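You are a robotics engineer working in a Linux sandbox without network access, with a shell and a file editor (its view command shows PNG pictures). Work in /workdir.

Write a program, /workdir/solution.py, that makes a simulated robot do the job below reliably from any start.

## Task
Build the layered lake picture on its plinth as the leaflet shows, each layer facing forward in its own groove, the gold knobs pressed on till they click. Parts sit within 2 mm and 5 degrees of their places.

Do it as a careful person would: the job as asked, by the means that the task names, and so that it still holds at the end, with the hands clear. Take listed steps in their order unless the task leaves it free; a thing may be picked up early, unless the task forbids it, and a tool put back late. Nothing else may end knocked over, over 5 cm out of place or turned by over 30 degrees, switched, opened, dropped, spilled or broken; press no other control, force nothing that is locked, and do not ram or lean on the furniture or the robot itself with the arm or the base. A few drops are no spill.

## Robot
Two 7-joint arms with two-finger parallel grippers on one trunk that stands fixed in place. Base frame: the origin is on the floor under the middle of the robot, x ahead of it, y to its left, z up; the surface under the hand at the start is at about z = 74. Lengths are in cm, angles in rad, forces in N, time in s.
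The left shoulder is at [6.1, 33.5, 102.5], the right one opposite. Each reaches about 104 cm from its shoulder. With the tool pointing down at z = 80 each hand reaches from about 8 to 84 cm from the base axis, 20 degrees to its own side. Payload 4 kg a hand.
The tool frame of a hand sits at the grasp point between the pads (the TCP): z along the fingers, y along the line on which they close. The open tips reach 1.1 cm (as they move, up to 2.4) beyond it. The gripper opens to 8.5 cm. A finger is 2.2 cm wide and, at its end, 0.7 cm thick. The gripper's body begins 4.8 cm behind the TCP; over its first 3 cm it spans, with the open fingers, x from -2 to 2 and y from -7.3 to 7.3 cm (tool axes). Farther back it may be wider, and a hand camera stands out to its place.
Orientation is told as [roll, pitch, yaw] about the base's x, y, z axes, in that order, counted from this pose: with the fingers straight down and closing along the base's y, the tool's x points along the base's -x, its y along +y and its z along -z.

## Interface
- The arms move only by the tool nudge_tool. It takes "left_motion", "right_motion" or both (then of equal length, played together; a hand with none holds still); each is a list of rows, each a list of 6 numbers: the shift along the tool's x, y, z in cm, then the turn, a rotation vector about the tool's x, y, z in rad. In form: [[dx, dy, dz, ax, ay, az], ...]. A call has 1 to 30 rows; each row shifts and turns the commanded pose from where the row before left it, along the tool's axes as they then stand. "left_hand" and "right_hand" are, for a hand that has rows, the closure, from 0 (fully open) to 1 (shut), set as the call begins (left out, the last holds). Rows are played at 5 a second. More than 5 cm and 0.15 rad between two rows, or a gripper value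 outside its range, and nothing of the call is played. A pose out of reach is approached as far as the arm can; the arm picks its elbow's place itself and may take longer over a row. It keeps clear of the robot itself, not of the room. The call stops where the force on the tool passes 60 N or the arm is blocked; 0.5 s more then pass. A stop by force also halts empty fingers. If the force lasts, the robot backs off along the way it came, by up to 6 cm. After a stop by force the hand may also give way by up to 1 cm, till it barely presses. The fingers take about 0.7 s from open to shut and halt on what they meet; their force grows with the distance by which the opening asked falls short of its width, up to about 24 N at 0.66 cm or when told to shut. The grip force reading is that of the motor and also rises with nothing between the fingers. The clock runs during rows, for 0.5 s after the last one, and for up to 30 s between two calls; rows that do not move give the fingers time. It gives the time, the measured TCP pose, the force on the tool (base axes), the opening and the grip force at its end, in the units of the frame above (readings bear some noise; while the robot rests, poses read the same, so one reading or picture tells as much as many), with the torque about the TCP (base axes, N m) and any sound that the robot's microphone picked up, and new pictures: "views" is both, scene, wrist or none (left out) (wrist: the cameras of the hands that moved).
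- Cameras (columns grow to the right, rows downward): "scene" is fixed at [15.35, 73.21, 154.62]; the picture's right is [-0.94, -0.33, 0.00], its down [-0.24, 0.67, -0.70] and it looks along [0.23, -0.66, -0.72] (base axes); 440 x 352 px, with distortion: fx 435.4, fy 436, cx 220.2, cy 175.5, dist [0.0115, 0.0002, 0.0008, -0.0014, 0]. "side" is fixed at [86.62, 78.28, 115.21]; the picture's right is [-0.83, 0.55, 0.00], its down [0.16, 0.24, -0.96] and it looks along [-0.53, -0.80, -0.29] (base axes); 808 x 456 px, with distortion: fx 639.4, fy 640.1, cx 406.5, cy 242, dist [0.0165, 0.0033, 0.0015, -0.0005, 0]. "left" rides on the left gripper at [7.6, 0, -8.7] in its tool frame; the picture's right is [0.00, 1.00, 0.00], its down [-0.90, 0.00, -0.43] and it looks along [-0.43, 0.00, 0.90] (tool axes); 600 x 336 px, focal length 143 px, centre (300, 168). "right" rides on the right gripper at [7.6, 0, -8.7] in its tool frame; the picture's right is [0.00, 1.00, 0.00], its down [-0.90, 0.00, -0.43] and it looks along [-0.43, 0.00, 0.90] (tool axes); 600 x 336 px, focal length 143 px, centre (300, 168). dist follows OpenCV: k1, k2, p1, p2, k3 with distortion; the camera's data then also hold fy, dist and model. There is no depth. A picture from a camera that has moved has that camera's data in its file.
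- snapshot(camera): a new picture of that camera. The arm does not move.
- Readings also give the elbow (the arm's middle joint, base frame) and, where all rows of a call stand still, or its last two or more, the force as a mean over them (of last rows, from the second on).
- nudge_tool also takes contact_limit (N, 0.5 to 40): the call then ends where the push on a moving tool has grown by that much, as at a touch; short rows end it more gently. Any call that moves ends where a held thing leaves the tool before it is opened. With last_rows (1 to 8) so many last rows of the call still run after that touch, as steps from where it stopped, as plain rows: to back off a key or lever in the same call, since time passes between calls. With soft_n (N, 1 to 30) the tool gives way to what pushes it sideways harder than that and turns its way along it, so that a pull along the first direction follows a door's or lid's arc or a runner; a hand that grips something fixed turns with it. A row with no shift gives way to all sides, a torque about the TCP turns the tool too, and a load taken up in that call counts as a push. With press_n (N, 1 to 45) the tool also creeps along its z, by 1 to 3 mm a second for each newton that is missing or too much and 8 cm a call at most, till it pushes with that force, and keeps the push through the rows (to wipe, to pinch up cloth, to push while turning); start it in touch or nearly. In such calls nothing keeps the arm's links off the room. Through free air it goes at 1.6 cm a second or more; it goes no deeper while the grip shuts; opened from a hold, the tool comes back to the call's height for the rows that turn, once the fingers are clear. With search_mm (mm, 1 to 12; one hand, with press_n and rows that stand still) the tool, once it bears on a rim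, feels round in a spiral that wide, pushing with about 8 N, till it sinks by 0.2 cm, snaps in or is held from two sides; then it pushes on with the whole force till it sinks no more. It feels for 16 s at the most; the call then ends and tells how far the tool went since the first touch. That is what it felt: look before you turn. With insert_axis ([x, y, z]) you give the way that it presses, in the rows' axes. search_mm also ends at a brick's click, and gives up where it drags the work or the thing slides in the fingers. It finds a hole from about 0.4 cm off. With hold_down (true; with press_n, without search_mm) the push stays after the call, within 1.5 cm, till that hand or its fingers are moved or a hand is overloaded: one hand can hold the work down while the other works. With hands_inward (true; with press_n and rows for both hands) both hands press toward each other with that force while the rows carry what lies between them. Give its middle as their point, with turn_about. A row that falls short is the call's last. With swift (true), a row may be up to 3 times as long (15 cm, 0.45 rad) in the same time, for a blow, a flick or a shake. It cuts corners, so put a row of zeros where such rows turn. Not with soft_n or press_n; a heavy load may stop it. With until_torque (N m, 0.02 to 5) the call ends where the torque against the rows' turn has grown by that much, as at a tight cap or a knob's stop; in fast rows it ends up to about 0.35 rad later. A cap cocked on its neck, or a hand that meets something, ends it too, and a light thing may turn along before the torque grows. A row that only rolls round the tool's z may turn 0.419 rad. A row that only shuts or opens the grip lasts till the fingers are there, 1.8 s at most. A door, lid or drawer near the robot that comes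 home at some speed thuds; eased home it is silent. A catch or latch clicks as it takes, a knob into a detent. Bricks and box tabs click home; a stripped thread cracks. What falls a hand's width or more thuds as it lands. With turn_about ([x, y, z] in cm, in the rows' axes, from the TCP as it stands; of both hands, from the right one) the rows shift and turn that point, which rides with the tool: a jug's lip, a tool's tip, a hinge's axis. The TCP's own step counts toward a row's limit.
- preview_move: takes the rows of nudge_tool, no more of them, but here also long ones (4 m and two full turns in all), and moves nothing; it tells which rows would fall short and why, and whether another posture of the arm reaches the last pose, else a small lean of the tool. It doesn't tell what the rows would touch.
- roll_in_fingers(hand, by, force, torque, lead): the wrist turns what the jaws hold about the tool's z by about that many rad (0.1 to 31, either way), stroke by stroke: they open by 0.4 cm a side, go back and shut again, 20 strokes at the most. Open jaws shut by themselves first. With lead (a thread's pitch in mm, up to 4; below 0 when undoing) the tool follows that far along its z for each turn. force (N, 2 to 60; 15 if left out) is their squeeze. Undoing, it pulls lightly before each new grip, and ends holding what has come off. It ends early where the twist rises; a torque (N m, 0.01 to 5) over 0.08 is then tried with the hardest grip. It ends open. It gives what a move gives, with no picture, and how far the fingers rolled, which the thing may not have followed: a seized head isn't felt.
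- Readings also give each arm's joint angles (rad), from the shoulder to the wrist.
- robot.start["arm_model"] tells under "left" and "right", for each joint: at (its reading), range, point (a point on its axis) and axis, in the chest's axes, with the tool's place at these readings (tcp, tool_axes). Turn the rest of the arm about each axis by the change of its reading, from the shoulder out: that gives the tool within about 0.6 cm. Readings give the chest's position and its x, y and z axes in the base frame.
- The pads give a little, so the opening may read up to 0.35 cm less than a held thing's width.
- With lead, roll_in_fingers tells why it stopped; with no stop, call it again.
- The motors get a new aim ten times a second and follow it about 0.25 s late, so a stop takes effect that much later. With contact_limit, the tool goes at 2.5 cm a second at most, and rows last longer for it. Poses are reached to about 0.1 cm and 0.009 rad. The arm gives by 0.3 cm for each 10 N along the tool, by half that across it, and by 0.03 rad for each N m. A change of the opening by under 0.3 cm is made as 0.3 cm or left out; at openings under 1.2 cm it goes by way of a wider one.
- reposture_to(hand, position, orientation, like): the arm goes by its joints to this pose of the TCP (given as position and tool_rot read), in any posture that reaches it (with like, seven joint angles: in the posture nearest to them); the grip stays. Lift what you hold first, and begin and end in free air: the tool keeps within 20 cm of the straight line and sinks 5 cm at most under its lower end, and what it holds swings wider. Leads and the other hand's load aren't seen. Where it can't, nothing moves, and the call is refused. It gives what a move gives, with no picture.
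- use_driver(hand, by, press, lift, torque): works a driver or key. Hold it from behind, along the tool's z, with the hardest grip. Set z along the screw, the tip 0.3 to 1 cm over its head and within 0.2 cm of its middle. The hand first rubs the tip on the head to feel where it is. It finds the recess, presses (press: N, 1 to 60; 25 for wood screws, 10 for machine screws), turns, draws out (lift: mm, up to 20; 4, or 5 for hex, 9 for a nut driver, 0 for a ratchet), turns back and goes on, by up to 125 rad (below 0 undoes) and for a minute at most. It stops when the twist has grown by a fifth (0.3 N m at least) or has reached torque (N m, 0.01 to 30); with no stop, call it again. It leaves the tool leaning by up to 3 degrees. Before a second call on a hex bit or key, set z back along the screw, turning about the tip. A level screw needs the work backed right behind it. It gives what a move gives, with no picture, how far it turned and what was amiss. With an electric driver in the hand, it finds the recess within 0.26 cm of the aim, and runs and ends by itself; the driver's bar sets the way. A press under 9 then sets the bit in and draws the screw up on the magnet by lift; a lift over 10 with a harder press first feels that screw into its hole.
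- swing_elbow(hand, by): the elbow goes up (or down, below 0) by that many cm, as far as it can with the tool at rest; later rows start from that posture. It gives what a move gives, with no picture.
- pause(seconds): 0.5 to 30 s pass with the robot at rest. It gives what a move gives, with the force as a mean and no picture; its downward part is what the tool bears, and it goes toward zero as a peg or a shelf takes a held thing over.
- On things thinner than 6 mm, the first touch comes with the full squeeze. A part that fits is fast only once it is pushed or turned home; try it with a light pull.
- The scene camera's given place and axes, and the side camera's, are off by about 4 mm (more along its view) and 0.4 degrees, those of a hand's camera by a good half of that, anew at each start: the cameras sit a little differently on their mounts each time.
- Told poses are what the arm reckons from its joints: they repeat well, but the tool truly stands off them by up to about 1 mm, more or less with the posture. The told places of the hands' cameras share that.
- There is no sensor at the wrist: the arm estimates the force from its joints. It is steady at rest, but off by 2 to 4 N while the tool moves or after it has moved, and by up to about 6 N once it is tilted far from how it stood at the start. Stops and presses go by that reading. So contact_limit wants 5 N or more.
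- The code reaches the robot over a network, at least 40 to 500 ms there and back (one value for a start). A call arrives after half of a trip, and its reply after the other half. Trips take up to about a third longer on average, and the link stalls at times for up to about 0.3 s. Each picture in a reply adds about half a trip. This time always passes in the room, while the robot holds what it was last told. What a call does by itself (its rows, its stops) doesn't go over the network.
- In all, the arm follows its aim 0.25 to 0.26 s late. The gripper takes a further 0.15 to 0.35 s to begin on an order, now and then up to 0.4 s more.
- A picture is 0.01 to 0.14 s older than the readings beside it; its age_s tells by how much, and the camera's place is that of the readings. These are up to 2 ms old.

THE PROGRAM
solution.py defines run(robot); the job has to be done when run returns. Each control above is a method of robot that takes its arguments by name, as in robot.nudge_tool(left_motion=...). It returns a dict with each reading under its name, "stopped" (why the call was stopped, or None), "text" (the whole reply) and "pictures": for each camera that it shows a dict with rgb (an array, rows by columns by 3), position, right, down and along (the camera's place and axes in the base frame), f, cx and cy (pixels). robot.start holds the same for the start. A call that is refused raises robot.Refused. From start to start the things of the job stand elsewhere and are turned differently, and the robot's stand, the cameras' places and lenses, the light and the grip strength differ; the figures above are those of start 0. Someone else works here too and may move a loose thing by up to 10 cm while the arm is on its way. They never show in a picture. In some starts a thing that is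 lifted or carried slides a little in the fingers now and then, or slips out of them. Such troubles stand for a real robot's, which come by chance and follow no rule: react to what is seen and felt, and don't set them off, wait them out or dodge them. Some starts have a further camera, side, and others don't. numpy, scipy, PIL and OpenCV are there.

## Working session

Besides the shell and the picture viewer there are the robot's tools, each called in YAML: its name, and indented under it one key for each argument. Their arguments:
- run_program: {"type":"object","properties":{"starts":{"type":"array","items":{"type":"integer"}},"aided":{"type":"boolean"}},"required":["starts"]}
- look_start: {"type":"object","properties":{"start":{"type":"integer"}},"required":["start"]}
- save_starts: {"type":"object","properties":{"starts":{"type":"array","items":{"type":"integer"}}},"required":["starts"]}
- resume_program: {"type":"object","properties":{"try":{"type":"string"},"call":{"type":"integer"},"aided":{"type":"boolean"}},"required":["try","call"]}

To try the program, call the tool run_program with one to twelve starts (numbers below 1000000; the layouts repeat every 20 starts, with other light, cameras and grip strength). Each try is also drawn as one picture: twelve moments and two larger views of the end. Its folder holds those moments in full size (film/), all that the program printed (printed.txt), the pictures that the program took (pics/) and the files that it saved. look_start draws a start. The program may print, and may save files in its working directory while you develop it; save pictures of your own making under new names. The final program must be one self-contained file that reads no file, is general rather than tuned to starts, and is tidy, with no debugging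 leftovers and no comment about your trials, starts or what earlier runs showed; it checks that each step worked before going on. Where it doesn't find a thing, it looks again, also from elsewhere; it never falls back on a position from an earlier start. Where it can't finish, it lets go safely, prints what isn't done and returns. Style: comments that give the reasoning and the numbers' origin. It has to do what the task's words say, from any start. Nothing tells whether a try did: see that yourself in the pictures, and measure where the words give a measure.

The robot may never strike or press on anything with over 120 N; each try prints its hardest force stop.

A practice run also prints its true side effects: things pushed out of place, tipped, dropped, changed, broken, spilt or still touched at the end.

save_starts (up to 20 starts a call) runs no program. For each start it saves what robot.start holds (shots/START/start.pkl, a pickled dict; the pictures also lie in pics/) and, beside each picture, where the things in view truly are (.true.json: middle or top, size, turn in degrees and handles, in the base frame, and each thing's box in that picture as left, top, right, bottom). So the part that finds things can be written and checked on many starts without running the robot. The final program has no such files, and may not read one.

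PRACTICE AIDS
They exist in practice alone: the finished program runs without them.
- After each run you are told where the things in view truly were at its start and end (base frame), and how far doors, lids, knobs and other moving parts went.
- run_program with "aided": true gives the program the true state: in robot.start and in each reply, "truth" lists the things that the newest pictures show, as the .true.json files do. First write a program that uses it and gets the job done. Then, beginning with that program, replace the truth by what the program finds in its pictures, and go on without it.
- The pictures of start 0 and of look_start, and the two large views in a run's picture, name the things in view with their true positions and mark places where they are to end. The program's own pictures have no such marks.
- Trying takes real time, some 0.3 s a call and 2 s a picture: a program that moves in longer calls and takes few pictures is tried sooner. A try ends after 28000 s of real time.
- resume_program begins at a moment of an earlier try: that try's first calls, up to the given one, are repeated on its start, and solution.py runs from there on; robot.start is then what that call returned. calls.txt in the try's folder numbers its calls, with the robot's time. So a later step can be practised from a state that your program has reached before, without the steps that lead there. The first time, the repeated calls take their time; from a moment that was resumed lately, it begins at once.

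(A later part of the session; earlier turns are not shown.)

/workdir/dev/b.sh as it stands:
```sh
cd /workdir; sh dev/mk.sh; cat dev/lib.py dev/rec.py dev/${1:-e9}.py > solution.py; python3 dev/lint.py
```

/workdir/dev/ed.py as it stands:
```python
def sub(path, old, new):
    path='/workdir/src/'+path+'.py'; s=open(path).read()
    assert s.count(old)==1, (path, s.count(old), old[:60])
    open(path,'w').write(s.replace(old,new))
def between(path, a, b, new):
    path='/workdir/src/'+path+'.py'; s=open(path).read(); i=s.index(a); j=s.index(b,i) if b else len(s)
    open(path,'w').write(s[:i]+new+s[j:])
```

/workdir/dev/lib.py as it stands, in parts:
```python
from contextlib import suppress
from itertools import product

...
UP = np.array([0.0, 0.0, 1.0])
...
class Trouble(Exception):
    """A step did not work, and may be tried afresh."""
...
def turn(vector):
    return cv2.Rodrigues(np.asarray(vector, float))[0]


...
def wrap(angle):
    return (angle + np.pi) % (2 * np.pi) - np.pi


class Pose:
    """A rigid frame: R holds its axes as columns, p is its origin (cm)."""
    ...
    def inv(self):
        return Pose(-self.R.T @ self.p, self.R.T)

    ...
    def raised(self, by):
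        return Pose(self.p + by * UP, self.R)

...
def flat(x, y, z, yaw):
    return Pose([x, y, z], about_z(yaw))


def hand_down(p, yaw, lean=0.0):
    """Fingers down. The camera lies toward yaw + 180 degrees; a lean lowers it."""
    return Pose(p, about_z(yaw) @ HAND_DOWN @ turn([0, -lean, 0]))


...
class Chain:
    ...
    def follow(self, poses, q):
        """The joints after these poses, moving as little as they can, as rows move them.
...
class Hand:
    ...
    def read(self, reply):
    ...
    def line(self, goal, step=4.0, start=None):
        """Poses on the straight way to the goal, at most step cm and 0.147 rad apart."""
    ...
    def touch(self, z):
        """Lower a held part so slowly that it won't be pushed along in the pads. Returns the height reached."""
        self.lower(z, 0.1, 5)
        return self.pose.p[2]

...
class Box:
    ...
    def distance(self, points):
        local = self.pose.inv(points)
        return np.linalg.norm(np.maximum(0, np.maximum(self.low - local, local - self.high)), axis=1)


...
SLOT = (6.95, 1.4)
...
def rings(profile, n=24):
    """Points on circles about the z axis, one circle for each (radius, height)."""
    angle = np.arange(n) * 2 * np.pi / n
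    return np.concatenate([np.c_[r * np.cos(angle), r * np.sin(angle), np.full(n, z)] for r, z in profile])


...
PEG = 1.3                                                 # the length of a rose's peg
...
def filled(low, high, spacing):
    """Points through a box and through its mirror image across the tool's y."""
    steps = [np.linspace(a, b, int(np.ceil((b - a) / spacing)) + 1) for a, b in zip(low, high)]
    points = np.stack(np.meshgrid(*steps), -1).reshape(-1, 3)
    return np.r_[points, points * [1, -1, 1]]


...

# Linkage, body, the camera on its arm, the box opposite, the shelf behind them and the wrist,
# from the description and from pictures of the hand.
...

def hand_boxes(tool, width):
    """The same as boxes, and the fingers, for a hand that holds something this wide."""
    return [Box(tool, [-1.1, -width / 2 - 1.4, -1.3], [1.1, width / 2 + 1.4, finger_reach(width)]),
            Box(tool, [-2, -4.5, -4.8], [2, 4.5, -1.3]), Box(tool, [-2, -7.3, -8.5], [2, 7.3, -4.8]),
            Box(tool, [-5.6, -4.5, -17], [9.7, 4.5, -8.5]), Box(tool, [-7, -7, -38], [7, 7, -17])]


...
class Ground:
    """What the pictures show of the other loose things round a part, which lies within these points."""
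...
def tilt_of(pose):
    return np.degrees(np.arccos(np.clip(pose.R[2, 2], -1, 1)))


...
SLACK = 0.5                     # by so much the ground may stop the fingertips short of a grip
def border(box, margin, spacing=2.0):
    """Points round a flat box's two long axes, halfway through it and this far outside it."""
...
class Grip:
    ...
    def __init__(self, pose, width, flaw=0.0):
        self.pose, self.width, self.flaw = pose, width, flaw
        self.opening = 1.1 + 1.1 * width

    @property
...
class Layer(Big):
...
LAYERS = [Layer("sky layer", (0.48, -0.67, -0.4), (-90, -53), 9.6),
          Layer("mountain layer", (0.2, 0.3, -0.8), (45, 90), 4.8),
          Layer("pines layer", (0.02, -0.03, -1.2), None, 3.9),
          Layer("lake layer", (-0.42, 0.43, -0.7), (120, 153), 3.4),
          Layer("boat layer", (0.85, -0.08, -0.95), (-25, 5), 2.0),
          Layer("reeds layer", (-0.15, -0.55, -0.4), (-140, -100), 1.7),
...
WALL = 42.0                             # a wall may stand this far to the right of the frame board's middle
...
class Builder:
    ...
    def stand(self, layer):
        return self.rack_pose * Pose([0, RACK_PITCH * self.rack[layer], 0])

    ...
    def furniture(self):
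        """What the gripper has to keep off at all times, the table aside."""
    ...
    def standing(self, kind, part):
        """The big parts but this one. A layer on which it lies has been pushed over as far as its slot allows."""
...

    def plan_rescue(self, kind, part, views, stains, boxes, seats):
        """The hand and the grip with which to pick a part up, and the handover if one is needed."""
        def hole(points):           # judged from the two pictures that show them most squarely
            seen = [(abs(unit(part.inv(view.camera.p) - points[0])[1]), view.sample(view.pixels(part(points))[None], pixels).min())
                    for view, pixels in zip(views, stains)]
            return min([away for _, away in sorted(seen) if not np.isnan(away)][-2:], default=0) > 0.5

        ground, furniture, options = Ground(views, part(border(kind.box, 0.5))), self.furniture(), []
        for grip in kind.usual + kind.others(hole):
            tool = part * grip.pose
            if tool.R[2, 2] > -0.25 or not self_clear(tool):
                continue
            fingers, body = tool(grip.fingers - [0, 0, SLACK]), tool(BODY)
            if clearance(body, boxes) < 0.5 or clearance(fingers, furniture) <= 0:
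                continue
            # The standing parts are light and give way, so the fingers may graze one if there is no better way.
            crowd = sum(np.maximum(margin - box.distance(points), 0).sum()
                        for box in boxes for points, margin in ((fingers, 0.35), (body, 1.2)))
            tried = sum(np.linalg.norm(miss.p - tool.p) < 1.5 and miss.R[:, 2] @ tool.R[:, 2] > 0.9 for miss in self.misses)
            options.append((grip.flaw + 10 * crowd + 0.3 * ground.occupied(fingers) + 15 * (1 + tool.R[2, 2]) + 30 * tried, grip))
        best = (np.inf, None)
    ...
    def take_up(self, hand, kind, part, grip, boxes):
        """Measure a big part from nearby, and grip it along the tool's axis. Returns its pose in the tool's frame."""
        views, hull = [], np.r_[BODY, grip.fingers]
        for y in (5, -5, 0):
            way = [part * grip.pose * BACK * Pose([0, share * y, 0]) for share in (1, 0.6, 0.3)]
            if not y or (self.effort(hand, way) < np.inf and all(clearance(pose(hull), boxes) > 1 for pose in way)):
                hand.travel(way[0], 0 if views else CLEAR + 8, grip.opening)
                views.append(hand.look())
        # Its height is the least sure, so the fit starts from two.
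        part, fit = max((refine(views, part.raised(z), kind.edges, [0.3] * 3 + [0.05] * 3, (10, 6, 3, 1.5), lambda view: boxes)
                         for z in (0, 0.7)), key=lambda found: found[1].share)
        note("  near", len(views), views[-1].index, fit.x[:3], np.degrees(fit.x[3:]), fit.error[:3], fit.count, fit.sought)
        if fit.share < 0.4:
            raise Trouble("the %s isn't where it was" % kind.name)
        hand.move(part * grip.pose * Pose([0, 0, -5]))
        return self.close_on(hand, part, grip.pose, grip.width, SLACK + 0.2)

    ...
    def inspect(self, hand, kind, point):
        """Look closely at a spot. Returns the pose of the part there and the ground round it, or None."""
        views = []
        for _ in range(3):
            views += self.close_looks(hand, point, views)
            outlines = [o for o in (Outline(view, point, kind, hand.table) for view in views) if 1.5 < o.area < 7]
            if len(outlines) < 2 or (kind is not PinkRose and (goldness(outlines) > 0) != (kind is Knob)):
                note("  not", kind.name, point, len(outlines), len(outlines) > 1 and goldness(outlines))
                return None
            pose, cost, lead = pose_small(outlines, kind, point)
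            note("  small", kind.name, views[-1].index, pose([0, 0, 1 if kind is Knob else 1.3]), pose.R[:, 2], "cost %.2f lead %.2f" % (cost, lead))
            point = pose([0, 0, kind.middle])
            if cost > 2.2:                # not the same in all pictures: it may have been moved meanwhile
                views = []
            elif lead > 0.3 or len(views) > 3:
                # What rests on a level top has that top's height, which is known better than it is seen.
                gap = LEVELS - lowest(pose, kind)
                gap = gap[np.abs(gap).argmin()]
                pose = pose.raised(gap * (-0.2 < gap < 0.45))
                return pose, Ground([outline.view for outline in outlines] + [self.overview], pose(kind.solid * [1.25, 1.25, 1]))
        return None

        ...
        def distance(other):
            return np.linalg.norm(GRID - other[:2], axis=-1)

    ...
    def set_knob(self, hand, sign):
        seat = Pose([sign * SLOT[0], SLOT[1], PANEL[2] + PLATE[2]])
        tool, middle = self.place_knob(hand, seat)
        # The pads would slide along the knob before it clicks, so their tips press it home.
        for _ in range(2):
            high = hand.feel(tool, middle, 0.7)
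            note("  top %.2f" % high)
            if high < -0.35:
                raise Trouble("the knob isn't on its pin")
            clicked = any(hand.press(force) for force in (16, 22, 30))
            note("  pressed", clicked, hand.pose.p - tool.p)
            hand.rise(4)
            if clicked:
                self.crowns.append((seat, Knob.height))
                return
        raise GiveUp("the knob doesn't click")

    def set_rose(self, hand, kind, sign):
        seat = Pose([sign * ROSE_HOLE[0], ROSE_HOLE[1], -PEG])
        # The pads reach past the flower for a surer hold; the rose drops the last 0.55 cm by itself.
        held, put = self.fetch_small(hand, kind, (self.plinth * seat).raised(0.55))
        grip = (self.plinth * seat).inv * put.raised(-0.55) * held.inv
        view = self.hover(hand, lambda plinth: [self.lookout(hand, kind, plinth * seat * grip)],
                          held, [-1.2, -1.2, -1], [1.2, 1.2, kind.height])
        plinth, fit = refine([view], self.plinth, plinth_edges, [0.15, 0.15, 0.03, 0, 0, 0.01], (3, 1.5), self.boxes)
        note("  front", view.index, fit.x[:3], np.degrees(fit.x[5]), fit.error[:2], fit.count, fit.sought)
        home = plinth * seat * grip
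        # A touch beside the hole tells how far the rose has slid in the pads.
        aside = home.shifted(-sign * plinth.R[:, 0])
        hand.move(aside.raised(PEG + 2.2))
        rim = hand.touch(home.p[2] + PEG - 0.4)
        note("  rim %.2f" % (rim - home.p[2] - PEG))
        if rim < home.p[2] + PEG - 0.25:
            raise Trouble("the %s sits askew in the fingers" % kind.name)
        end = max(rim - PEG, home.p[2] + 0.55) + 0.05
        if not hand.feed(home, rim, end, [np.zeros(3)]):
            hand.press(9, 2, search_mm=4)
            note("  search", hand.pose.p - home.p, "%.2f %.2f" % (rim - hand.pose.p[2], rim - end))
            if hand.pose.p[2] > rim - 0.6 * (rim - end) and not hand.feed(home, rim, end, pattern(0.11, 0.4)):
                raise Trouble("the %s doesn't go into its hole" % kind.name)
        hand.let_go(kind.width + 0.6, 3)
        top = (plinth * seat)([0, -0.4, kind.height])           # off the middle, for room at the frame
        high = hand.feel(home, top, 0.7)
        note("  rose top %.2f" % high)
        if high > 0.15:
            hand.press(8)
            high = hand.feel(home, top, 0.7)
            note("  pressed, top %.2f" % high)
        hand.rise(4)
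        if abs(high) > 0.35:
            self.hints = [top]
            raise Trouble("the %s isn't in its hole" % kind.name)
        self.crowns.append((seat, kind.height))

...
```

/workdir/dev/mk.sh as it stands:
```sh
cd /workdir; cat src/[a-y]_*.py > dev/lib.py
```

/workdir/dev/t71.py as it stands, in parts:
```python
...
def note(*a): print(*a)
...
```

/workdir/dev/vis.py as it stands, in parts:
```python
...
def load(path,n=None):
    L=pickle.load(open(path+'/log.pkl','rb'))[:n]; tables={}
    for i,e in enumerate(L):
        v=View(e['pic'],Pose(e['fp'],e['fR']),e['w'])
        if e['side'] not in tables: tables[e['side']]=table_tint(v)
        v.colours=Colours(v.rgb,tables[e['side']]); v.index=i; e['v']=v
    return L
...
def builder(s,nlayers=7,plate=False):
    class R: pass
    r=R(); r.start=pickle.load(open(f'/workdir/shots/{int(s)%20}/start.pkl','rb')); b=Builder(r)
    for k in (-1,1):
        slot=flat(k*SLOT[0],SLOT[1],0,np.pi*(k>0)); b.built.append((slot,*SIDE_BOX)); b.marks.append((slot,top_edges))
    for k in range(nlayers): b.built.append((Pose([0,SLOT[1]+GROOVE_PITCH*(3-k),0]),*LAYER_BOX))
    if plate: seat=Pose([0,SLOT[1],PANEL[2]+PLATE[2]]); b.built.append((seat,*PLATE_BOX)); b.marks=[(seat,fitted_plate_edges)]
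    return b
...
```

```bash
cd /workdir; cat dev/vis.py; cat dev/rec.py; grep -n "" runs/033_start435/notes.txt | sed -n '/window mount\|reeds layer\|!!/p' | cut -c1-170 | head -30
```

```text
exec(open('/workdir/dev/lib.py').read())
def note(*a): pass
import pickle,glob,json,sys,time
np.set_printoptions(suppress=True,precision=2,linewidth=220)
def truth(e,name): return [t for t in e['truth'] if t['name']==name]
def crop(v,c,hw,hh,s=6,gain=1.0,pts=(),gamma=1.0):
    x0,y0=int(c[0]-hw),int(c[1]-hh)
    M=np.array([[1/s,0,x0-.5+.5/s],[0,1/s,y0-.5+.5/s]])
    im=cv2.warpAffine(np.ascontiguousarray(v.rgb[:,:,::-1]),M,(2*hw*s,2*hh*s),flags=cv2.INTER_CUBIC|cv2.WARP_INVERSE_MAP)
    im=(np.clip(im*gain/255,0,1)**gamma*255).astype(np.uint8)
    for P,col in pts:
        for u in np.reshape(P,(-1,2)): cv2.circle(im,(int((u[0]-x0+.5)*s),int((u[1]-y0+.5)*s)),1,col,-1)
    return im
def grid(ims,cols,f='v/a.png'):
    H=max(i.shape[0] for i in ims);W=max(i.shape[1] for i in ims)
    ims=[cv2.copyMakeBorder(i,0,H-i.shape[0],0,W-i.shape[1],0) for i in ims]
    while len(ims)%cols: ims.append(np.zeros_like(ims[0]))
    cv2.imwrite('/workdir/'+f,np.vstack([np.hstack(ims[r:r+cols]) for r in range(0,len(ims),cols)]))
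def label(im,t):
    cv2.putText(im,str(t),(3,13),0,0.45,(0,255,255),1); return im
def foundpts(F,i,v,part,cam=None):
    P,n,t=F.found[i]; at=v.pixels(part(P),cam); return [(at,(0,255,0)),(at+n*(t-(at*n).sum(1))[:,None],(0,0,255))]
def load(path,n=None):
    L=pickle.load(open(path+'/log.pkl','rb'))[:n]; tables={}
    for i,e in enumerate(L):
        v=View(e['pic'],Pose(e['fp'],e['fR']),e['w'])
        if e['side'] not in tables: tables[e['side']]=table_tint(v)
        v.colours=Colours(v.rgb,tables[e['side']]); v.index=i; e['v']=v
    return L
def tpose(e,name,z=None,k=0):
    t=[t for t in e['truth'] if t['name']==name][k]; c=t['centre']
    return flat(c[0],c[1],c[2] if z is None else z,np.radians(t['yaw']))
def builder(s,nlayers=7,plate=False):
    class R: pass
    r=R(); r.start=pickle.load(open(f'/workdir/shots/{int(s)%20}/start.pkl','rb')); b=Builder(r)
    for k in (-1,1):
        slot=flat(k*SLOT[0],SLOT[1],0,np.pi*(k>0)); b.built.append((slot,*SIDE_BOX)); b.marks.append((slot,top_edges))
    for k in range(nlayers): b.built.append((Pose([0,SLOT[1]+GROOVE_PITCH*(3-k),0]),*LAYER_BOX))
    if plate: seat=Pose([0,SLOT[1],PANEL[2]+PLATE[2]]); b.built.append((seat,*PLATE_BOX)); b.marks=[(seat,fitted_plate_edges)]
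    return b
def scene(s,L,k,nl=7,plate=True):
    T={}
    for e in L[:k+1]:
        for u in e['truth'] or []: T[u['name']]=u
    b=builder(s,nl,plate); P=lambda n,z: flat(*T[n]['centre'][:2],z,np.radians(T[n]['yaw']))
    b.plinth,b.board,b.rack_board=P('picture plinth',76.4),P('picture frame board',74.8)*flat(0,0,0,np.pi/2),P('picture layer board',74.8)*flat(0,0,0,np.pi/2)
    b.leaflet_x=b.board.p[0]+16; b.T=T
    return b


# ---- development only: keep every picture with the truth beside it
import pickle, sys, os, traceback
np.set_printoptions(suppress=True, precision=2, linewidth=200)
LOG = []
TRUTH = {}
NOTES = open('notes.txt', 'w')
def note(*a):
    print(*a, file=NOTES, flush=True)
class Spy:
    def __init__(self, robot):
        self.r = robot; self.start = robot.start; self.Refused = robot.Refused; self.n = 0; self.t = 0
        self.keep(robot.start)
    def keep(self, reply):
        self.truth = reply.get('truth') or getattr(self, 'truth', None)
        if 'time_s' in reply and 'left_position' in reply: self.arm = reply
        self.t = reply.get('time_s', self.t)
    def __getattr__(self, name):
        def call(**k):
            if name == 'swing_elbow': note('   before swing', np.array(self.arm[k['hand'] + '_joint angles']))
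            reply = getattr(self.r, name)(**k); self.n += 1; self.keep(reply); self.last = reply
            if name != 'snapshot' and name != 'preview_move':
                s = 'left' if 'left_motion' in k or k.get('hand') == 'left' else 'right'
                opts = {a: b for a, b in k.items() if not a.endswith('_motion') and a not in ('position', 'like', 'orientation')}
                if name != 'nudge_tool' or reply['stopped'] or 'reach' in reply['text'] or 'heard' in reply['text'] or 'sound' in reply['text']:
                    extra = [l for l in reply['text'].split('\n') if not l.startswith(('left_', 'right_', 'chest', 'time_s'))]
                    note('   #%d t%.0f' % (self.n, self.t), name[:5], s[0], opts, np.array(reply[s + '_position']), 'F', np.array(reply[s + '_force']), 'w', reply[s + '_gripper_width'], ' | '.join(e.split('; the commanded')[0] for e in extra if 'joints allow' not in e)[:230], np.array(reply[s + '_joint angles']) if name != 'nudge_tool' else '')
            return reply
        return call
_look = Hand.look
def look(self, *a, **k):
    aim = self.aim
    v = _look(self, *a, **k); r = self.robot.last
    f = sys._getframe(1); tag = f.f_code.co_name + '<' + f.f_back.f_code.co_name
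    LOG.append(dict(tag=tag, n=self.robot.n, side=self.side, pic=r['pictures'][self.side], ap=aim.p, aR=aim.R, w=self.width, q=self.q,
                    fp=self.fix.p, fR=self.fix.R, truth=r.get('truth'), t=self.robot.t))
    v.index = len(LOG) - 1
    if 0.1 < self.width and self.origin and r.get('truth'):
        t = min((t for t in r['truth'] if 'board' not in t['name'] and 'plinth' not in t['name']), default=None,
                key=lambda t: np.linalg.norm(np.array(t['centre']) - v.tool([0, 0, {12.9: 4.4, 1.4: 4.1}.get(t['size'][0], 1.8)])))
        if t: note('  ~true in hand', v.index, t['name'], v.tool.inv(t['centre']), 'tilt', t['tilt'])
    return v
Hand.look = look
def save():
    pickle.dump(LOG, open('log.pkl', 'wb'))
89:!! set_layer the part slipped out of the left hand 146 
94:!! set_layer the lake layer can't be gripped as it lies 164 
100:!! set_layer the lake layer can't be gripped as it lies 184 
106:!! set_layer the lake layer can't be gripped as it lies 204 
112:!! set_layer the lake layer can't be gripped as it lies 224 
118:!! set_layer the lake layer can't be gripped as it lies 244 
124:!! set_layer the lake layer can't be gripped as it lies 264 
130:!! set_layer the lake layer can't be gripped as it lies 284 
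136:!! set_layer the lake layer can't be gripped as it lies 304 
142:!! set_layer the lake layer can't be gripped as it lies 324 
148:!! set_layer the lake layer can't be gripped as it lies 344 
154:!! set_layer the lake layer can't be gripped as it lies 364 
```

```bash
cd /workdir; cat > /tmp/e1.py <<'EOF'
exec(open('/workdir/dev/ed.py').read())
sub('o_small','''        rim = hand.touch(home.p[2] + PEG - 0.4)
        note("  rim %.2f" % (rim - home.p[2] - PEG))
        if rim < home.p[2] + PEG - 0.25:
            raise Trouble("the %s sits askew in the fingers" % kind.name)
''','''        rim = hand.touch(home.p[2] + PEG - 0.5)
        note("  rim %.2f" % (rim - home.p[2] - PEG))
''')
sub('o_small','''        if abs(high) > 0.35:
            self.hints = [top]
''','''        if abs(high) > 0.35 and not self.looks_seated(hand, kind, plinth * seat):
            self.hints = [top]
''')
sub('o_small','''    def set_rose(self, hand, kind, sign):
''','''    def looks_seated(self, hand, kind, seat):
        """Whether the pictures show a rose upright and low in its hole."""
        pose, _ = self.inspect(hand, kind, seat([0, 0, kind.middle])) or (Pose(), None)
        return tilt_of(pose) < 1 and np.linalg.norm(pose.p - seat.p) < 0.8 and pose.p[2] < seat.p[2] + 0.15

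    def set_rose(self, hand, kind, sign):
''')
sub('o_small','''                gap = gap[np.abs(gap).argmin()]
                pose = pose.raised(gap * (-0.2 < gap < 0.45))
''','''                gap = gap[np.abs(gap - 0.15).argmin()]
                pose = pose.raised(gap * (abs(gap - 0.15) < 0.4))
''')
sub('o_small','''        # The pads would slide along the knob before it clicks, so their tips press it home.
        for _ in range(2):
''','''        # The pads would slide along the knob before it clicks, so their tips press it home: squarely, if the arm can.
        upright = hand_down(middle + 4.5 * UP, tool.yaw - np.pi)
        if hand.chain.follow(hand.line(upright), hand.q) is not None:
            tool = upright
        for _ in range(2):
''')
sub('o_small','for force in (16, 22, 30))','for force in (16, 22, 30, 38))')
EOF
python3 /tmp/e1.py; sh dev/b.sh; sed -n 80,100p runs/033_start435/notes.txt | cut -c1-190
```

```text
never used: ['TRUTH', 'os', 'run', 'truth']
unused in cue {'view'}
== set_layer ['lake layer'] left 134 t223
   before swing [-0.13  0.53 -1.03  1.86  0.53  1.05  1.85]
   #135 t226 swing l {'hand': 'left', 'by': 30} [38.28 11.64 92.7 ] F [-1.5 -0.6 -1.3] w 0.0 left hand out of reach, approached as far as the arm can: row 1 [0.59 0.33 0.01 1.88 0.   0.93 2.
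lake layer 35 [-0.1  -0.04 -0.03] [ 0.   -0.   -0.07] [0.02 0.03] 38 38 
   #139 t234 repos l {'hand': 'left'} [26.89 31.48 95.21] F [-1.1  0.   1.1] w 1.68  [ 0.56  0.05 -0.08  2.27  0.42  1.11  0.76]
  gripped 0.28 18 N [ 0.03 -0.01  0.06]
  ~true in hand 36 lake layer [1.14 0.08 4.78] tilt 0
   #145 t245 nudge l {} [38.39 16.99 99.36] F [-0.7  0.7  1.6] w 0.0 heard: thud | stopped in row 18 (left hand): the held thing left the tool 
   #146 t246 pause r {'seconds': 0.5} [ 42.69 -47.86 105.27] F [ 1.4 -2.4  1.1] w 3.44  [ 0.07  0.23  0.58  1.61 -0.13  1.34  0.53]
!! set_layer the part slipped out of the left hand 146 
== set_layer ['lake layer'] left 148 t247
  sought lake layer 4 [37.09 17.54 79.02] tilt 2 cost 0.18
  sought lake layer 4 [37.3  17.47 79.01] tilt 1 cost 0.19
  found 45 [37.22 17.45 79.01] tilt 1 yaw 6 372 440
!! set_layer the lake layer can't be gripped as it lies 164 
== set_layer ['lake layer'] left 166 t281
   #174 t298 repos l {'hand': 'left'} [48.16 25.03 99.46] F [-1.3 -1.5  0.5] w 0.0  [ 0.18  0.33 -0.01  1.62  0.01  1.18  1.38]
  sought lake layer 4 [37.13 17.57 79.02] tilt 2 cost 0.20
  sought lake layer 4 [37.21 17.49 79.  ] tilt 1 cost 0.18
  found 54 [37.16 17.44 79.03] tilt 1 yaw 6 353 440
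!! set_layer the lake layer can't be gripped as it lies 184 
```

```bash
cd /workdir; for r in 028 029 030 031 032 033; do echo "run $r: $(ls -d runs/${r}_* 2>/dev/null | wc -l) starts"; grep -H "^!!" runs/${r}_*/notes.txt 2>/dev/null | sed 's/runs\///; s/\/notes.txt//' | sed 's/ [0-9]* *$//' | cut -c1-100 | sort | uniq -c | awk '{$1=$1};1' | grep "set_layer\|set_side\|set_plate"; done
```

```text
run 028: 1 starts
1 028_start8:!! set_layer the layers aren't to be seen in their rack
1 028_start8:!! set_layer the reeds layer isn't where it was
run 029: 1 starts
1 029_start15:!! set_layer the right arm refused a move: it found no way there; nothing moved
1 029_start15:!! set_side no side stands on the board
1 029_start15:!! set_side the side isn't where it was
run 030: 1 starts
run 031: 12 starts
1 031_start200:!! set_layer out of the left hand's reach
1 031_start200:!! set_layer the part slipped out of the left hand
1 031_start201:!! set_plate the top plate didn't go down over the pins
1 031_start214:!! set_plate the top plate didn't go down over the pins
1 031_start216:!! set_layer the part slipped out of the left hand
1 031_start216:!! set_plate the plinth isn't to be seen
1 031_start22:!! set_plate the plinth isn't to be seen
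1 031_start302:!! set_layer out of the right hand's reach
1 031_start302:!! set_layer the part slipped out of the left hand
7 031_start302:!! set_layer the pines layer can't be gripped as it lies
1 031_start306:!! set_side out of the left hand's reach
1 031_start306:!! set_side out of the right hand's reach
1 031_start306:!! set_side the fingers met something on their way
1 031_start306:!! set_side the left hand stopped in row 11 (left hand): the force on the tool passed i
1 031_start306:!! set_side the left hand stopped in row 21 (left hand): the force on the tool passed i
1 031_start306:!! set_side the left hand stopped in row 5 (left hand): the force on the tool passed it
3 031_start306:!! set_side the right hand fell short of its aim
1 031_start315:!! set_plate the top plate didn't go down over the pins
run 032: 12 starts
1 032_start410:!! set_layer the part slipped out of the left hand
run 033: 12 starts
1 033_start427:!! set_layer out of the right hand's reach
2 033_start427:!! set_layer the part slipped out of the left hand
11 033_start435:!! set_layer the lake layer can't be gripped as it lies
1 033_start435:!! set_layer the part slipped out of the left hand
```

```bash
cd /workdir; cp -r src bak/src_1340; cat > /tmp/e2.py <<'EOF'
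exec(open('/workdir/dev/ed.py').read())
between('f_small','# Linkage, body, the camera on its arm','def hand_boxes','''def body_points(opening):
    """The hand behind the fingers, from the description and from pictures of it.

    In turn: the linkage, which widens toward the body; the body; the camera and its arm; the box opposite;
    the shelf behind them; the wrist.
    """
    links = [filled([-1.9, 0, -1.3 - k], [1.9, min(opening / 2 + 2.2 + 0.75 * k, 7.3), -1.3 - k], 1.5) for k in (0, 1.2, 2.4, 3.6)]
    return np.concatenate([*links, filled([-2, 0, -9], [2, 7.3, -6], 2),
                           filled([6.2, 0, -11.8], [9.6, 1.5, -8.4], 2), filled([5, 0, -11.5], [5, 1, -10.5], 2),
                           filled([-5.7, 0, -12], [-3.5, 1.7, -8.3], 2), filled([4, 0, -16.5], [7.5, 4.6, -14.2], 2.5),
                           rings([(4.0, z) for z in (-10.2, -12, -14, -16)] + [(7, z) for z in range(-19, -38, -3)], 12)])


BODY = body_points(3.5)         # opened for a knob or a rose


''')
sub('g_fallen','''        self.opening = 1.1 + 1.1 * width
''','''        self.opening = 1.1 + 1.1 * width
''')
sub('n_rescue','''        ground, furniture, options = Ground(views, part(border(kind.box, 0.5))), self.furniture(), []
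        for grip in kind.usual + kind.others(hole):
''','''        ground, furniture, options = Ground(views, part(border(kind.box, 0.5))), self.furniture(), []
        for grip in kind.usual + kind.others(hole):
''')
sub('n_rescue','tool(grip.fingers - [0, 0, SLACK]), tool(BODY)','tool(grip.fingers - [0, 0, SLACK]), tool(body_points(grip.opening))')
sub('n_rescue','views, hull = [], np.r_[BODY, grip.fingers]','views, hull = [], np.r_[body_points(grip.opening), grip.fingers]')
sub('f_small','def body_points(opening):','@cache\ndef body_points(opening):')
sub('a_head','from itertools import product','from functools import cache\nfrom itertools import product')
EOF
python3 /tmp/e2.py; python3 --version; sh dev/b.sh
cat > dev/t96.py <<'EOF'
exec(open('/workdir/dev/vis.py').read())
import multiprocessing as mp
OUT=[]
def note(*a): OUT.append(' '.join(str(x) for x in a))
def setup(s,nl):
    T={}
    for f in glob.glob(f'/workdir/shots/{s}/pics/*.true.json'):
        J=json.load(open(f)); J=J if isinstance(J,list) else J.get('things',J.get('truth'))
        for u in J: T[u['name']]=u
    b=builder(s,nl); P=lambda n,z: flat(*T[n]['centre'][:2],z,np.radians(T[n]['yaw']))
    b.plinth,b.board,b.rack_board=P('picture plinth',76.4),P('picture frame board',74.8)*flat(0,0,0,np.pi/2),P('picture layer board',74.8)*flat(0,0,0,np.pi/2)
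    b.leaflet_x=b.board.p[0]+16; b.right.chain.wall=b.board.p[1]-WALL
    b.rack_pose=b.rack_board*flat(0,0,0,np.pi/2)
    rng=np.random.default_rng(s); slots=rng.permutation(7)-3
    b.rack={l:int(k) for l,k in zip(LAYERS[nl:],slots)}
    return b,T
def topple(b,kind,foot,way,boxes):
    """turn about the lower edge till something is touched"""
    pts=np.array([[x,0,z] for x in np.linspace(-6.45,6.45,27) for z in np.linspace(0.5,9.6,20)])
    last=foot
    for a in np.radians(np.arange(0,90.1,1.0)):
        p=foot*Pose(R=turn([a*way,0,0]))
        if min(bx.distance(p(pts)).min() for bx in boxes)<0.15 and a>0: break
        last=p
    return last
def job(a):
    s,nl,x,y,yaw,way=a
    b,T=setup(s,nl); kind=LAYERS[nl]
    foot=(b.plinth*flat(x,y,-2.4+0.16,yaw))
    allb=b.furniture()+b.standing(kind,Pose([0,0,0]))
    line=foot([[k,0,0.02] for k in np.linspace(-6.45,6.45,14)])
    for up in (0,0.8,2.4):
        if min(bx.distance(line+up*UP).min() for bx in allb)>0.15: foot=foot.raised(up); break
    else: return a,None,''
    part=topple(b,kind,foot,way,allb) if way else foot
    def clear(points):
        return (np.abs(points[:,0])<5.5).all() and (points[:,2]>kind.band).all() and (points[:,2]<8.65).all()
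    oth=kind.others
    class K(Layer):
        def others(self,_): return Layer.others(self,clear)
    kind.__class__=K
    OUT.clear(); t0=time.time()
    try: b.plan_rescue(kind,part,[],[],b.furniture()+b.standing(kind,part),[Pose([0,SLOT[1],0])]); r=OUT[-1]
    except Trouble as why: r='FAIL'
    kind.__class__=Layer
    return a,tilt_of(part),r+' %.0fs'%(time.time()-t0)
if __name__=='__main__':
    jobs=[(s,nl,x,y,0.05,way) for s in map(int,sys.argv[1].split(',')) for nl in (0,3) for x in (0,3) for y in (5.0,6.0,7.5,9,11) for way in (0,1,-1)]
    with mp.Pool(4) as P:
        R=P.map(job,jobs)
    n=0
    for a,t,r in R:
        if t is not None and ('FAIL' in r or len(sys.argv)>2): print(a,'tilt %.0f'%t,r)
    print(sum('FAIL' in r for a,t,r in R),'of',sum(t is not None for a,t,r in R))
EOF
nproc; head -c 600 shots/15/pics/000_scene.true.json; python3 -c "
import json;J=json.load(open('/workdir/shots/15/pics/000_scene.true.json'));print(type(J), list(J)[:5] if isinstance(J,dict) else len(J))"
```

```text
Python 3.13.15
never used: ['TRUTH', 'os', 'run', 'truth']
unused in cue {'view'}
2
{"time_s": 0.0, "things": [{"name": "picture plinth", "centre": [38.6, 9.6, 75.2], "size": [18.0, 10.8, 2.4], "yaw": 9.0, "tilt": 0, "foot_top_z": [74.0, 76.4], "box": [168, 159, 238, 234]}, {"name": "grooved frame side", "centre": [46.5, -11.2, 81.5], "size": [1.4, 6.0, 13.0], "yaw": -90.0, "tilt": 0, "foot_top_z": [75.0, 88.0], "box": [119, 224, 141, 264]}, {"name": "grooved frame side", "centre": [46.5, -18.2, 81.5], "size": [1.4, 6.0, 13.0], "yaw": -90.0, "tilt": 0, "foot_top_z": [75.0, 88.0], "box": [87, 236, 113, 276]}, {"name": "window mount", "centre": [30.8, 32.2, 79.6], "size": [12.9<class 'dict'> ['time_s', 'things']
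```

```bash
cd /workdir; sed -i 's/mp.Pool(4)/mp.Pool(2)/' dev/t96.py; time OMP_NUM_THREADS=1 OPENBLAS_NUM_THREADS=1 python3 dev/t96.py 15 v 2>&1 | cut -c1-150
```

```text
multiprocessing.pool.RemoteTraceback: 
"""
Traceback (most recent call last):
  File "/workdir/dev/t96.py", line 28, in job
    b,T=setup(s,nl); kind=LAYERS[nl]
        ~~~~~^^^^^^
  File "/workdir/dev/t96.py", line 11, in setup
    b.plinth,b.board,b.rack_board=P('picture plinth',76.4),P('picture frame board',74.8)*flat(0,0,0,np.pi/2),P('picture layer board',74.8)*flat(0,0,0,
                                                           ~^^^^^^^^^^^^^^^^^^^^^^^^^^^^
  File "/workdir/dev/t96.py", line 10, in <lambda>
    b=builder(s,nl); P=lambda n,z: flat(*T[n]['centre'][:2],z,np.radians(T[n]['yaw']))
                                         ~^^^
KeyError: 'picture frame board'
"""

The above exception was the direct cause of the following exception:

Traceback (most recent call last):
  File "/workdir/dev/t96.py", line 50, in <module>
    R=P.map(job,jobs)
KeyError: 'picture frame board'
real	0m1.049s
user	0m0.745s
sys	0m0.179s
```

```bash
cd /workdir; cat > /tmp/mk.py <<'EOF'
import pickle,glob,re
C={}
for d in sorted(glob.glob('/workdir/runs/03[123]_start*')):
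    s=int(d.split('start')[1])%20
    if s in C: continue
    try: L=pickle.load(open(d+'/log.pkl','rb'))
    except Exception: continue
    T={}
    for e in L[:25]:
        for u in e['truth'] or []: T.setdefault(u['name'],u)
    if 'picture frame board' in T and 'picture layer board' in T: C[s]=T
pickle.dump(C,open('/workdir/dev/layouts.pkl','wb'))
for s in sorted(C):
    T=C[s]; print(s,*[ (T[n]['centre'][:2],T[n]['yaw']) for n in ('picture plinth','picture frame board','picture layer board')])
EOF
python3 /tmp/mk.py
python3 - <<'EOF'
s=open('/workdir/dev/t96.py').read()
a=s.index("    T={}\n    for f in"); b=s.index("    b=builder(s,nl)")
s=s[:a]+"    T=pickle.load(open('/workdir/dev/layouts.pkl','rb'))[s]\n"+s[b:]
open('/workdir/dev/t96.py','w').write(s)
EOF
time OMP_NUM_THREADS=1 OPENBLAS_NUM_THREADS=1 python3 dev/t96.py 15 v 2>&1 | cut -c1-150
```

```text
0 ([31.8, 3.7], 86.0) ([39.0, -23.5], -90.0) ([38.2, 27.5], -91.0)
1 ([55.5, 1.6], 80.0) ([54.0, -23.5], -90.0) ([52.8, 28.1], -92.0)
2 ([39.2, 2.7], 52.0) ([44.0, -23.5], -90.0) ([42.3, 28.2], -88.0)
3 ([38.5, 2.4], 67.0) ([44.0, -23.5], -90.0) ([44.0, 28.5], -90.0)
4 ([42.7, -3.2], 119.0) ([38.9, -29.2], -91.0) ([39.0, 23.5], -90.0)
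5 ([31.9, 0.8], 104.0) ([39.0, -23.5], -90.0) ([38.3, 27.7], -93.0)
6 ([55.6, 3.3], 14.0) ([52.6, -23.6], -91.0) ([51.8, 26.3], -93.0)
7 ([42.9, -12.8], 57.0) ([44.5, -38.6], -89.0) ([44.0, 13.5], -90.0)
8 ([52.0, -2.4], -83.0) ([49.0, -28.5], -90.0) ([46.8, 23.8], -88.0)
9 ([36.1, -9.3], 95.0) ([44.0, -33.5], -90.0) ([44.8, 16.3], -97.0)
10 ([35.7, -5.6], 179.0) ([39.0, -28.5], -90.0) ([38.0, 19.6], -92.0)
11 ([37.0, -11.4], 6.0) ([39.0, -39.0], -92.0) ([37.9, 11.5], -99.0)
12 ([45.9, 1.4], 180.0) ([44.0, -23.5], -90.0) ([45.0, 28.2], -81.0)
13 ([43.8, 8.6], -26.0) ([39.9, -18.2], -86.0) ([39.0, 33.5], -90.0)
14 ([50.0, 1.7], 177.0) ([54.0, -23.5], -90.0) ([53.9, 28.3], -82.0)
15 ([38.6, 9.6], 9.0) ([39.0, -18.5], -90.0) ([38.4, 31.7], -94.0)
16 ([43.0, -7.5], -90.0) ([42.2, -33.3], -88.0) ([42.8, 16.9], -86.0)
17 ([42.6, 6.0], -75.0) ([37.3, -18.8], -92.0) ([37.2, 32.1], -95.0)
18 ([48.6, -1.0], 13.0) ([49.0, -28.5], -90.0) ([49.4, 21.9], -86.0)
19 ([37.3, -7.0], 3.0) ([44.0, -33.5], -90.0) ([42.5, 17.6], -80.0)
(15, 0, 0, 5.0, 0.05, 0) tilt 0   plan cost 0.1 left [0.  0.  9.2] [ 0.  0. -1.] 0.3 tilt 0 None 1s
(15, 0, 0, 5.0, 0.05, 1) tilt 0   plan cost 0.1 left [0.  0.  9.2] [ 0.  0. -1.] 0.3 tilt 0 None 1s
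(15, 0, 0, 5.0, 0.05, -1) tilt 75 FAIL 0s
(15, 0, 0, 6.0, 0.05, 0) tilt 0   plan cost 0.1 left [0.  0.  9.2] [ 0.  0. -1.] 0.3 tilt 0 None 0s
(15, 0, 0, 6.0, 0.05, 1) tilt 3   plan cost 0.2 left [0.  0.  9.2] [ 0.  0. -1.] 0.3 tilt 3 None 0s
(15, 0, 0, 6.0, 0.05, -1) tilt 59 FAIL 0s
(15, 0, 0, 7.5, 0.05, 0) tilt 0   plan cost 0.1 right [0.  0.  9.2] [ 0.  0. -1.] 0.3 tilt 0 None 0s
(15, 0, 0, 7.5, 0.05, 1) tilt 16   plan cost 1.1 left [0.  0.  9.2] [ 0.  0. -1.] 0.3 tilt 16 None 0s
(15, 0, 0, 7.5, 0.05, -1) tilt 36   plan cost 42.0 left [ 1.04 -0.    9.66] [-0.43  0.   -0.9 ] 0.3 tilt 43 None 0s
(15, 0, 0, 9, 0.05, 0) tilt 0   plan cost 0.1 right [0.  0.  9.2] [ 0.  0. -1.] 0.3 tilt 0 None 0s
(15, 0, 0, 9, 0.05, 1) tilt 25   plan cost 2.4 left [0.  0.  9.2] [ 0.  0. -1.] 0.3 tilt 25 None 0s
(15, 0, 0, 9, 0.05, -1) tilt 33   plan cost 13.4 left [ 1.04 -0.    9.66] [-0.43  0.   -0.9 ] 0.3 tilt 41 None 0s
(15, 0, 0, 11, 0.05, 0) tilt 0   plan cost 0.1 right [0.  0.  9.2] [ 0.  0. -1.] 0.3 tilt 0 None 0s
(15, 0, 0, 11, 0.05, 1) tilt 39   plan cost 9.9 left [0.  0.  9.2] [ 0.  0. -1.] 0.3 tilt 39 None 0s
(15, 0, 0, 11, 0.05, -1) tilt 20   plan cost 5.0 left [ 1.04 -0.    9.66] [-0.43  0.   -0.9 ] 0.3 tilt 32 None 0s
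(15, 0, 3, 5.0, 0.05, 0) tilt 0   plan cost 0.1 left [0.  0.  9.2] [ 0.  0. -1.] 0.3 tilt 0 None 0s
(15, 0, 3, 5.0, 0.05, 1) tilt 3   plan cost 0.6 left [0.  0.  9.2] [ 0.  0. -1.] 0.3 tilt 3 None 0s
(15, 0, 3, 5.0, 0.05, -1) tilt 61 FAIL 0s
(15, 0, 3, 6.0, 0.05, 0) tilt 0   plan cost 2.5 right [-1.04  0.    9.66] [ 0.43  0.   -0.9 ] 0.3 tilt 26 None 0s
(15, 0, 3, 6.0, 0.05, 1) tilt 3   plan cost 2.6 right [-1.04  0.    9.66] [ 0.43  0.   -0.9 ] 0.3 tilt 26 None 0s
(15, 0, 3, 6.0, 0.05, -1) tilt 50 FAIL 0s
(15, 0, 3, 7.5, 0.05, 0) tilt 0   plan cost 2.5 right [-1.04  0.    9.66] [ 0.43  0.   -0.9 ] 0.3 tilt 26 None 0s
(15, 0, 3, 7.5, 0.05, 1) tilt 19   plan cost 13.8 left [-3.   0.   9.2] [ 0.  0. -1.] 0.3 tilt 19 None 0s
(15, 0, 3, 7.5, 0.05, -1) tilt 38 FAIL 0s
(15, 0, 3, 9, 0.05, 0) tilt 0   plan cost 0.1 left [0.  0.  9.2] [ 0.  0. -1.] 0.3 tilt 0 None 1s
(15, 0, 3, 9, 0.05, 1) tilt 28   plan cost 15.3 left [-3.   0.   9.2] [ 0.  0. -1.] 0.3 tilt 28 None 0s
(15, 0, 3, 9, 0.05, -1) tilt 27   plan cost 11.0 left [0.  0.  9.2] [ 0.  0. -1.] 0.3 tilt 27 None 0s
(15, 0, 3, 11, 0.05, 0) tilt 0   plan cost 0.1 right [0.  0.  9.2] [ 0.  0. -1.] 0.3 tilt 0 None 1s
(15, 0, 3, 11, 0.05, 1) tilt 43   plan cost 28.1 left [-3.   0.   9.2] [ 0.  0. -1.] 0.3 tilt 43 None 1s
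(15, 0, 3, 11, 0.05, -1) tilt 14   plan cost 5.8 left [0.  0.  9.2] [ 0.  0. -1.] 0.3 tilt 14 None 0s
(15, 3, 0, 5.0, 0.05, 0) tilt 0   plan cost 111.4 left [ 6.57  0.   10.52] [-0.54  0.   -0.84] 0.3 tilt 33 2 1s
(15, 3, 0, 5.0, 0.05, 1) tilt 0   plan cost 111.4 left [ 6.57  0.   10.52] [-0.54  0.   -0.84] 0.3 tilt 33 2 1s
(15, 3, 0, 5.0, 0.05, -1) tilt 75   plan cost 28.2 right [-5.96 -2.19  7.24] [ 0.    0.9  -0.43] 0.97 tilt 11 3 2s
(15, 3, 0, 6.0, 0.05, 0) tilt 0 FAIL 0s
(15, 3, 0, 6.0, 0.05, 1) tilt 3 FAIL 0s
(15, 3, 0, 6.0, 0.05, -1) tilt 59   plan cost 27.8 right [-5.96 -2.19  7.24] [ 0.    0.9  -0.43] 0.97 tilt 5 3 1s
(15, 3, 0, 7.5, 0.05, 0) tilt 0   plan cost 46.2 left [ 6.57  0.   10.52] [-0.54  0.   -0.84] 0.3 tilt 33 2 0s
(15, 3, 0, 7.5, 0.05, 1) tilt 16   plan cost 70.0 left [-5.96  1.95  6.2 ] [ 0. -1.  0.] 0.97 tilt 74 1 1s
(15, 3, 0, 7.5, 0.05, -1) tilt 36   plan cost 35.7 left [ 1.04 -0.    9.66] [-0.43  0.   -0.9 ] 0.3 tilt 43 None 0s
(15, 3, 0, 9, 0.05, 0) tilt 0   plan cost 0.1 right [0.  0.  9.2] [ 0.  0. -1.] 0.3 tilt 0 None 1s
(15, 3, 0, 9, 0.05, 1) tilt 25   plan cost 36.3 left [5.96 2.19 7.82] [ 0.   -0.9  -0.43] 0.97 tilt 39 2 1s
(15, 3, 0, 9, 0.05, -1) tilt 33   plan cost 13.4 left [ 1.04 -0.    9.66] [-0.43  0.   -0.9 ] 0.3 tilt 41 None 0s
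(15, 3, 0, 11, 0.05, 0) tilt 0   plan cost 0.1 right [0.  0.  9.2] [ 0.  0. -1.] 0.3 tilt 0 None 1s
(15, 3, 0, 11, 0.05, 1) tilt 39   plan cost 31.6 left [5.96 2.19 7.24] [ 0.   -0.9  -0.43] 0.97 tilt 25 2 1s
(15, 3, 0, 11, 0.05, -1) tilt 20   plan cost 5.0 left [ 1.04 -0.    9.66] [-0.43  0.   -0.9 ] 0.3 tilt 32 None 0s
(15, 3, 3, 5.0, 0.05, 0) tilt 0   plan cost 29.5 left [6.57 0.   9.37] [-0.54  0.   -0.84] 0.3 tilt 33 2 1s
(15, 3, 3, 5.0, 0.05, 1) tilt 3   plan cost 29.7 left [6.57 0.   7.64] [-0.54  0.   -0.84] 0.3 tilt 33 2 1s
(15, 3, 3, 5.0, 0.05, -1) tilt 79   plan cost 28.6 right [-5.96 -2.19  7.24] [ 0.    0.9  -0.43] 0.97 tilt 15 3 2s
(15, 3, 3, 6.0, 0.05, 0) tilt 0   plan cost 28.2 left [ 6.57  0.   10.52] [-0.54  0.   -0.84] 0.3 tilt 33 2 1s
(15, 3, 3, 6.0, 0.05, 1) tilt 3   plan cost 28.5 left [ 6.57  0.   10.52] [-0.54  0.   -0.84] 0.3 tilt 33 2 1s
(15, 3, 3, 6.0, 0.05, -1) tilt 57   plan cost 27.9 right [-5.96 -2.19  7.24] [ 0.    0.9  -0.43] 0.97 tilt 7 3 1s
(15, 3, 3, 7.5, 0.05, 0) tilt 0   plan cost 28.2 left [ 6.57  0.   10.52] [-0.54  0.   -0.84] 0.3 tilt 33 2 1s
(15, 3, 3, 7.5, 0.05, 1) tilt 18   plan cost 40.8 left [5.96 2.19 8.39] [ 0.   -0.9  -0.43] 0.97 tilt 46 2 1s
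(15, 3, 3, 7.5, 0.05, -1) tilt 45   plan cost 29.1 right [-5.96 -2.19  7.24] [ 0.    0.9  -0.43] 0.97 tilt 19 3 1s
(15, 3, 3, 9, 0.05, 0) tilt 0   plan cost 0.1 left [0.  0.  9.2] [ 0.  0. -1.] 0.3 tilt 0 None 1s
(15, 3, 3, 9, 0.05, 1) tilt 28   plan cost 35.4 left [5.96 2.19 7.82] [ 0.   -0.9  -0.43] 0.97 tilt 36 2 1s
(15, 3, 3, 9, 0.05, -1) tilt 34   plan cost 32.6 right [-5.96 -2.19  8.39] [ 0.    0.9  -0.43] 0.97 tilt 30 3 1s
(15, 3, 3, 11, 0.05, 0) tilt 0   plan cost 0.1 right [0.  0.  9.2] [ 0.  0. -1.] 0.3 tilt 0 None 1s
(15, 3, 3, 11, 0.05, 1) tilt 43   plan cost 30.3 left [5.96 2.19 7.24] [ 0.   -0.9  -0.43] 0.97 tilt 21 2 2s
(15, 3, 3, 11, 0.05, -1) tilt 21   plan cost 1.9 left [0.  0.  9.2] [ 0.  0. -1.] 0.3 tilt 21 None 0s
7 of 60
real	0m21.621s
user	0m39.541s
sys	0m0.136s
```

```bash
cd /workdir; python3 - <<'EOF'
s=open('/workdir/dev/t96.py').read()
a=s.index("def job(a):"); b=s.index("    allb=")
s=s[:a]+'''def job(a):
    rng=np.random.default_rng(a); s=int(rng.integers(20)); nl=int(rng.integers(7))
    b,T=setup(s,nl); kind=LAYERS[nl]
    A=b.stand(kind); B=b.plinth*Pose([0,7.5,0]); u=min(rng.uniform(0.1,1.3),1)
    dy=wrap(2*(B.yaw-A.yaw))/2
    foot=flat(*(A.p+(B.p-A.p)*u)[:2]+rng.normal(size=2)*1.0,74.16,A.yaw+u*dy+0.1*rng.normal()); way=int(rng.choice([0,1,-1],p=[.1,.45,.45]))
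    a=(a,s,nl,round(u,2),way)
'''+s[b:]
s=s.replace("for up in (0,0.8,2.4):","for up in (0,0.8,2.0,2.4):")
s=s.replace("    OUT.clear()","    if a[0]<0 or SHOW: return b,kind,part\n    OUT.clear()").replace("OUT=[]","OUT=[]; SHOW=False")
s=s.replace("return a,tilt_of(part),r+","return a,tilt_of(part),r+' pl %s %s rack %s'%(b.plinth.inv(part.p),b.plinth.inv(part([0,0,9.6])),b.rack_pose.inv(part.p))*('FAIL' in r)+")
a=s.index("    jobs=["); b=s.index("    with mp")
s=s[:a]+"    jobs=eval(sys.argv[1])\n"+s[b:]
s+="\n    print([a[0] for a,t,r in R if 'FAIL' in r]); c=[float(r.split()[2]) for a,t,r in R if t is not None and 'FAIL' not in r]; print(np.percentile(c,[25,50,75,90,97]))\n"
open('/workdir/dev/t96.py','w').write(s)
EOF
time OMP_NUM_THREADS=1 OPENBLAS_NUM_THREADS=1 python3 dev/t96.py "range(400)" 2>&1 | cut -c1-170
```

```text
Still running in the background as job /tmp/bash_jobs.1000/24dcaa6c484e (pid 14238).
```

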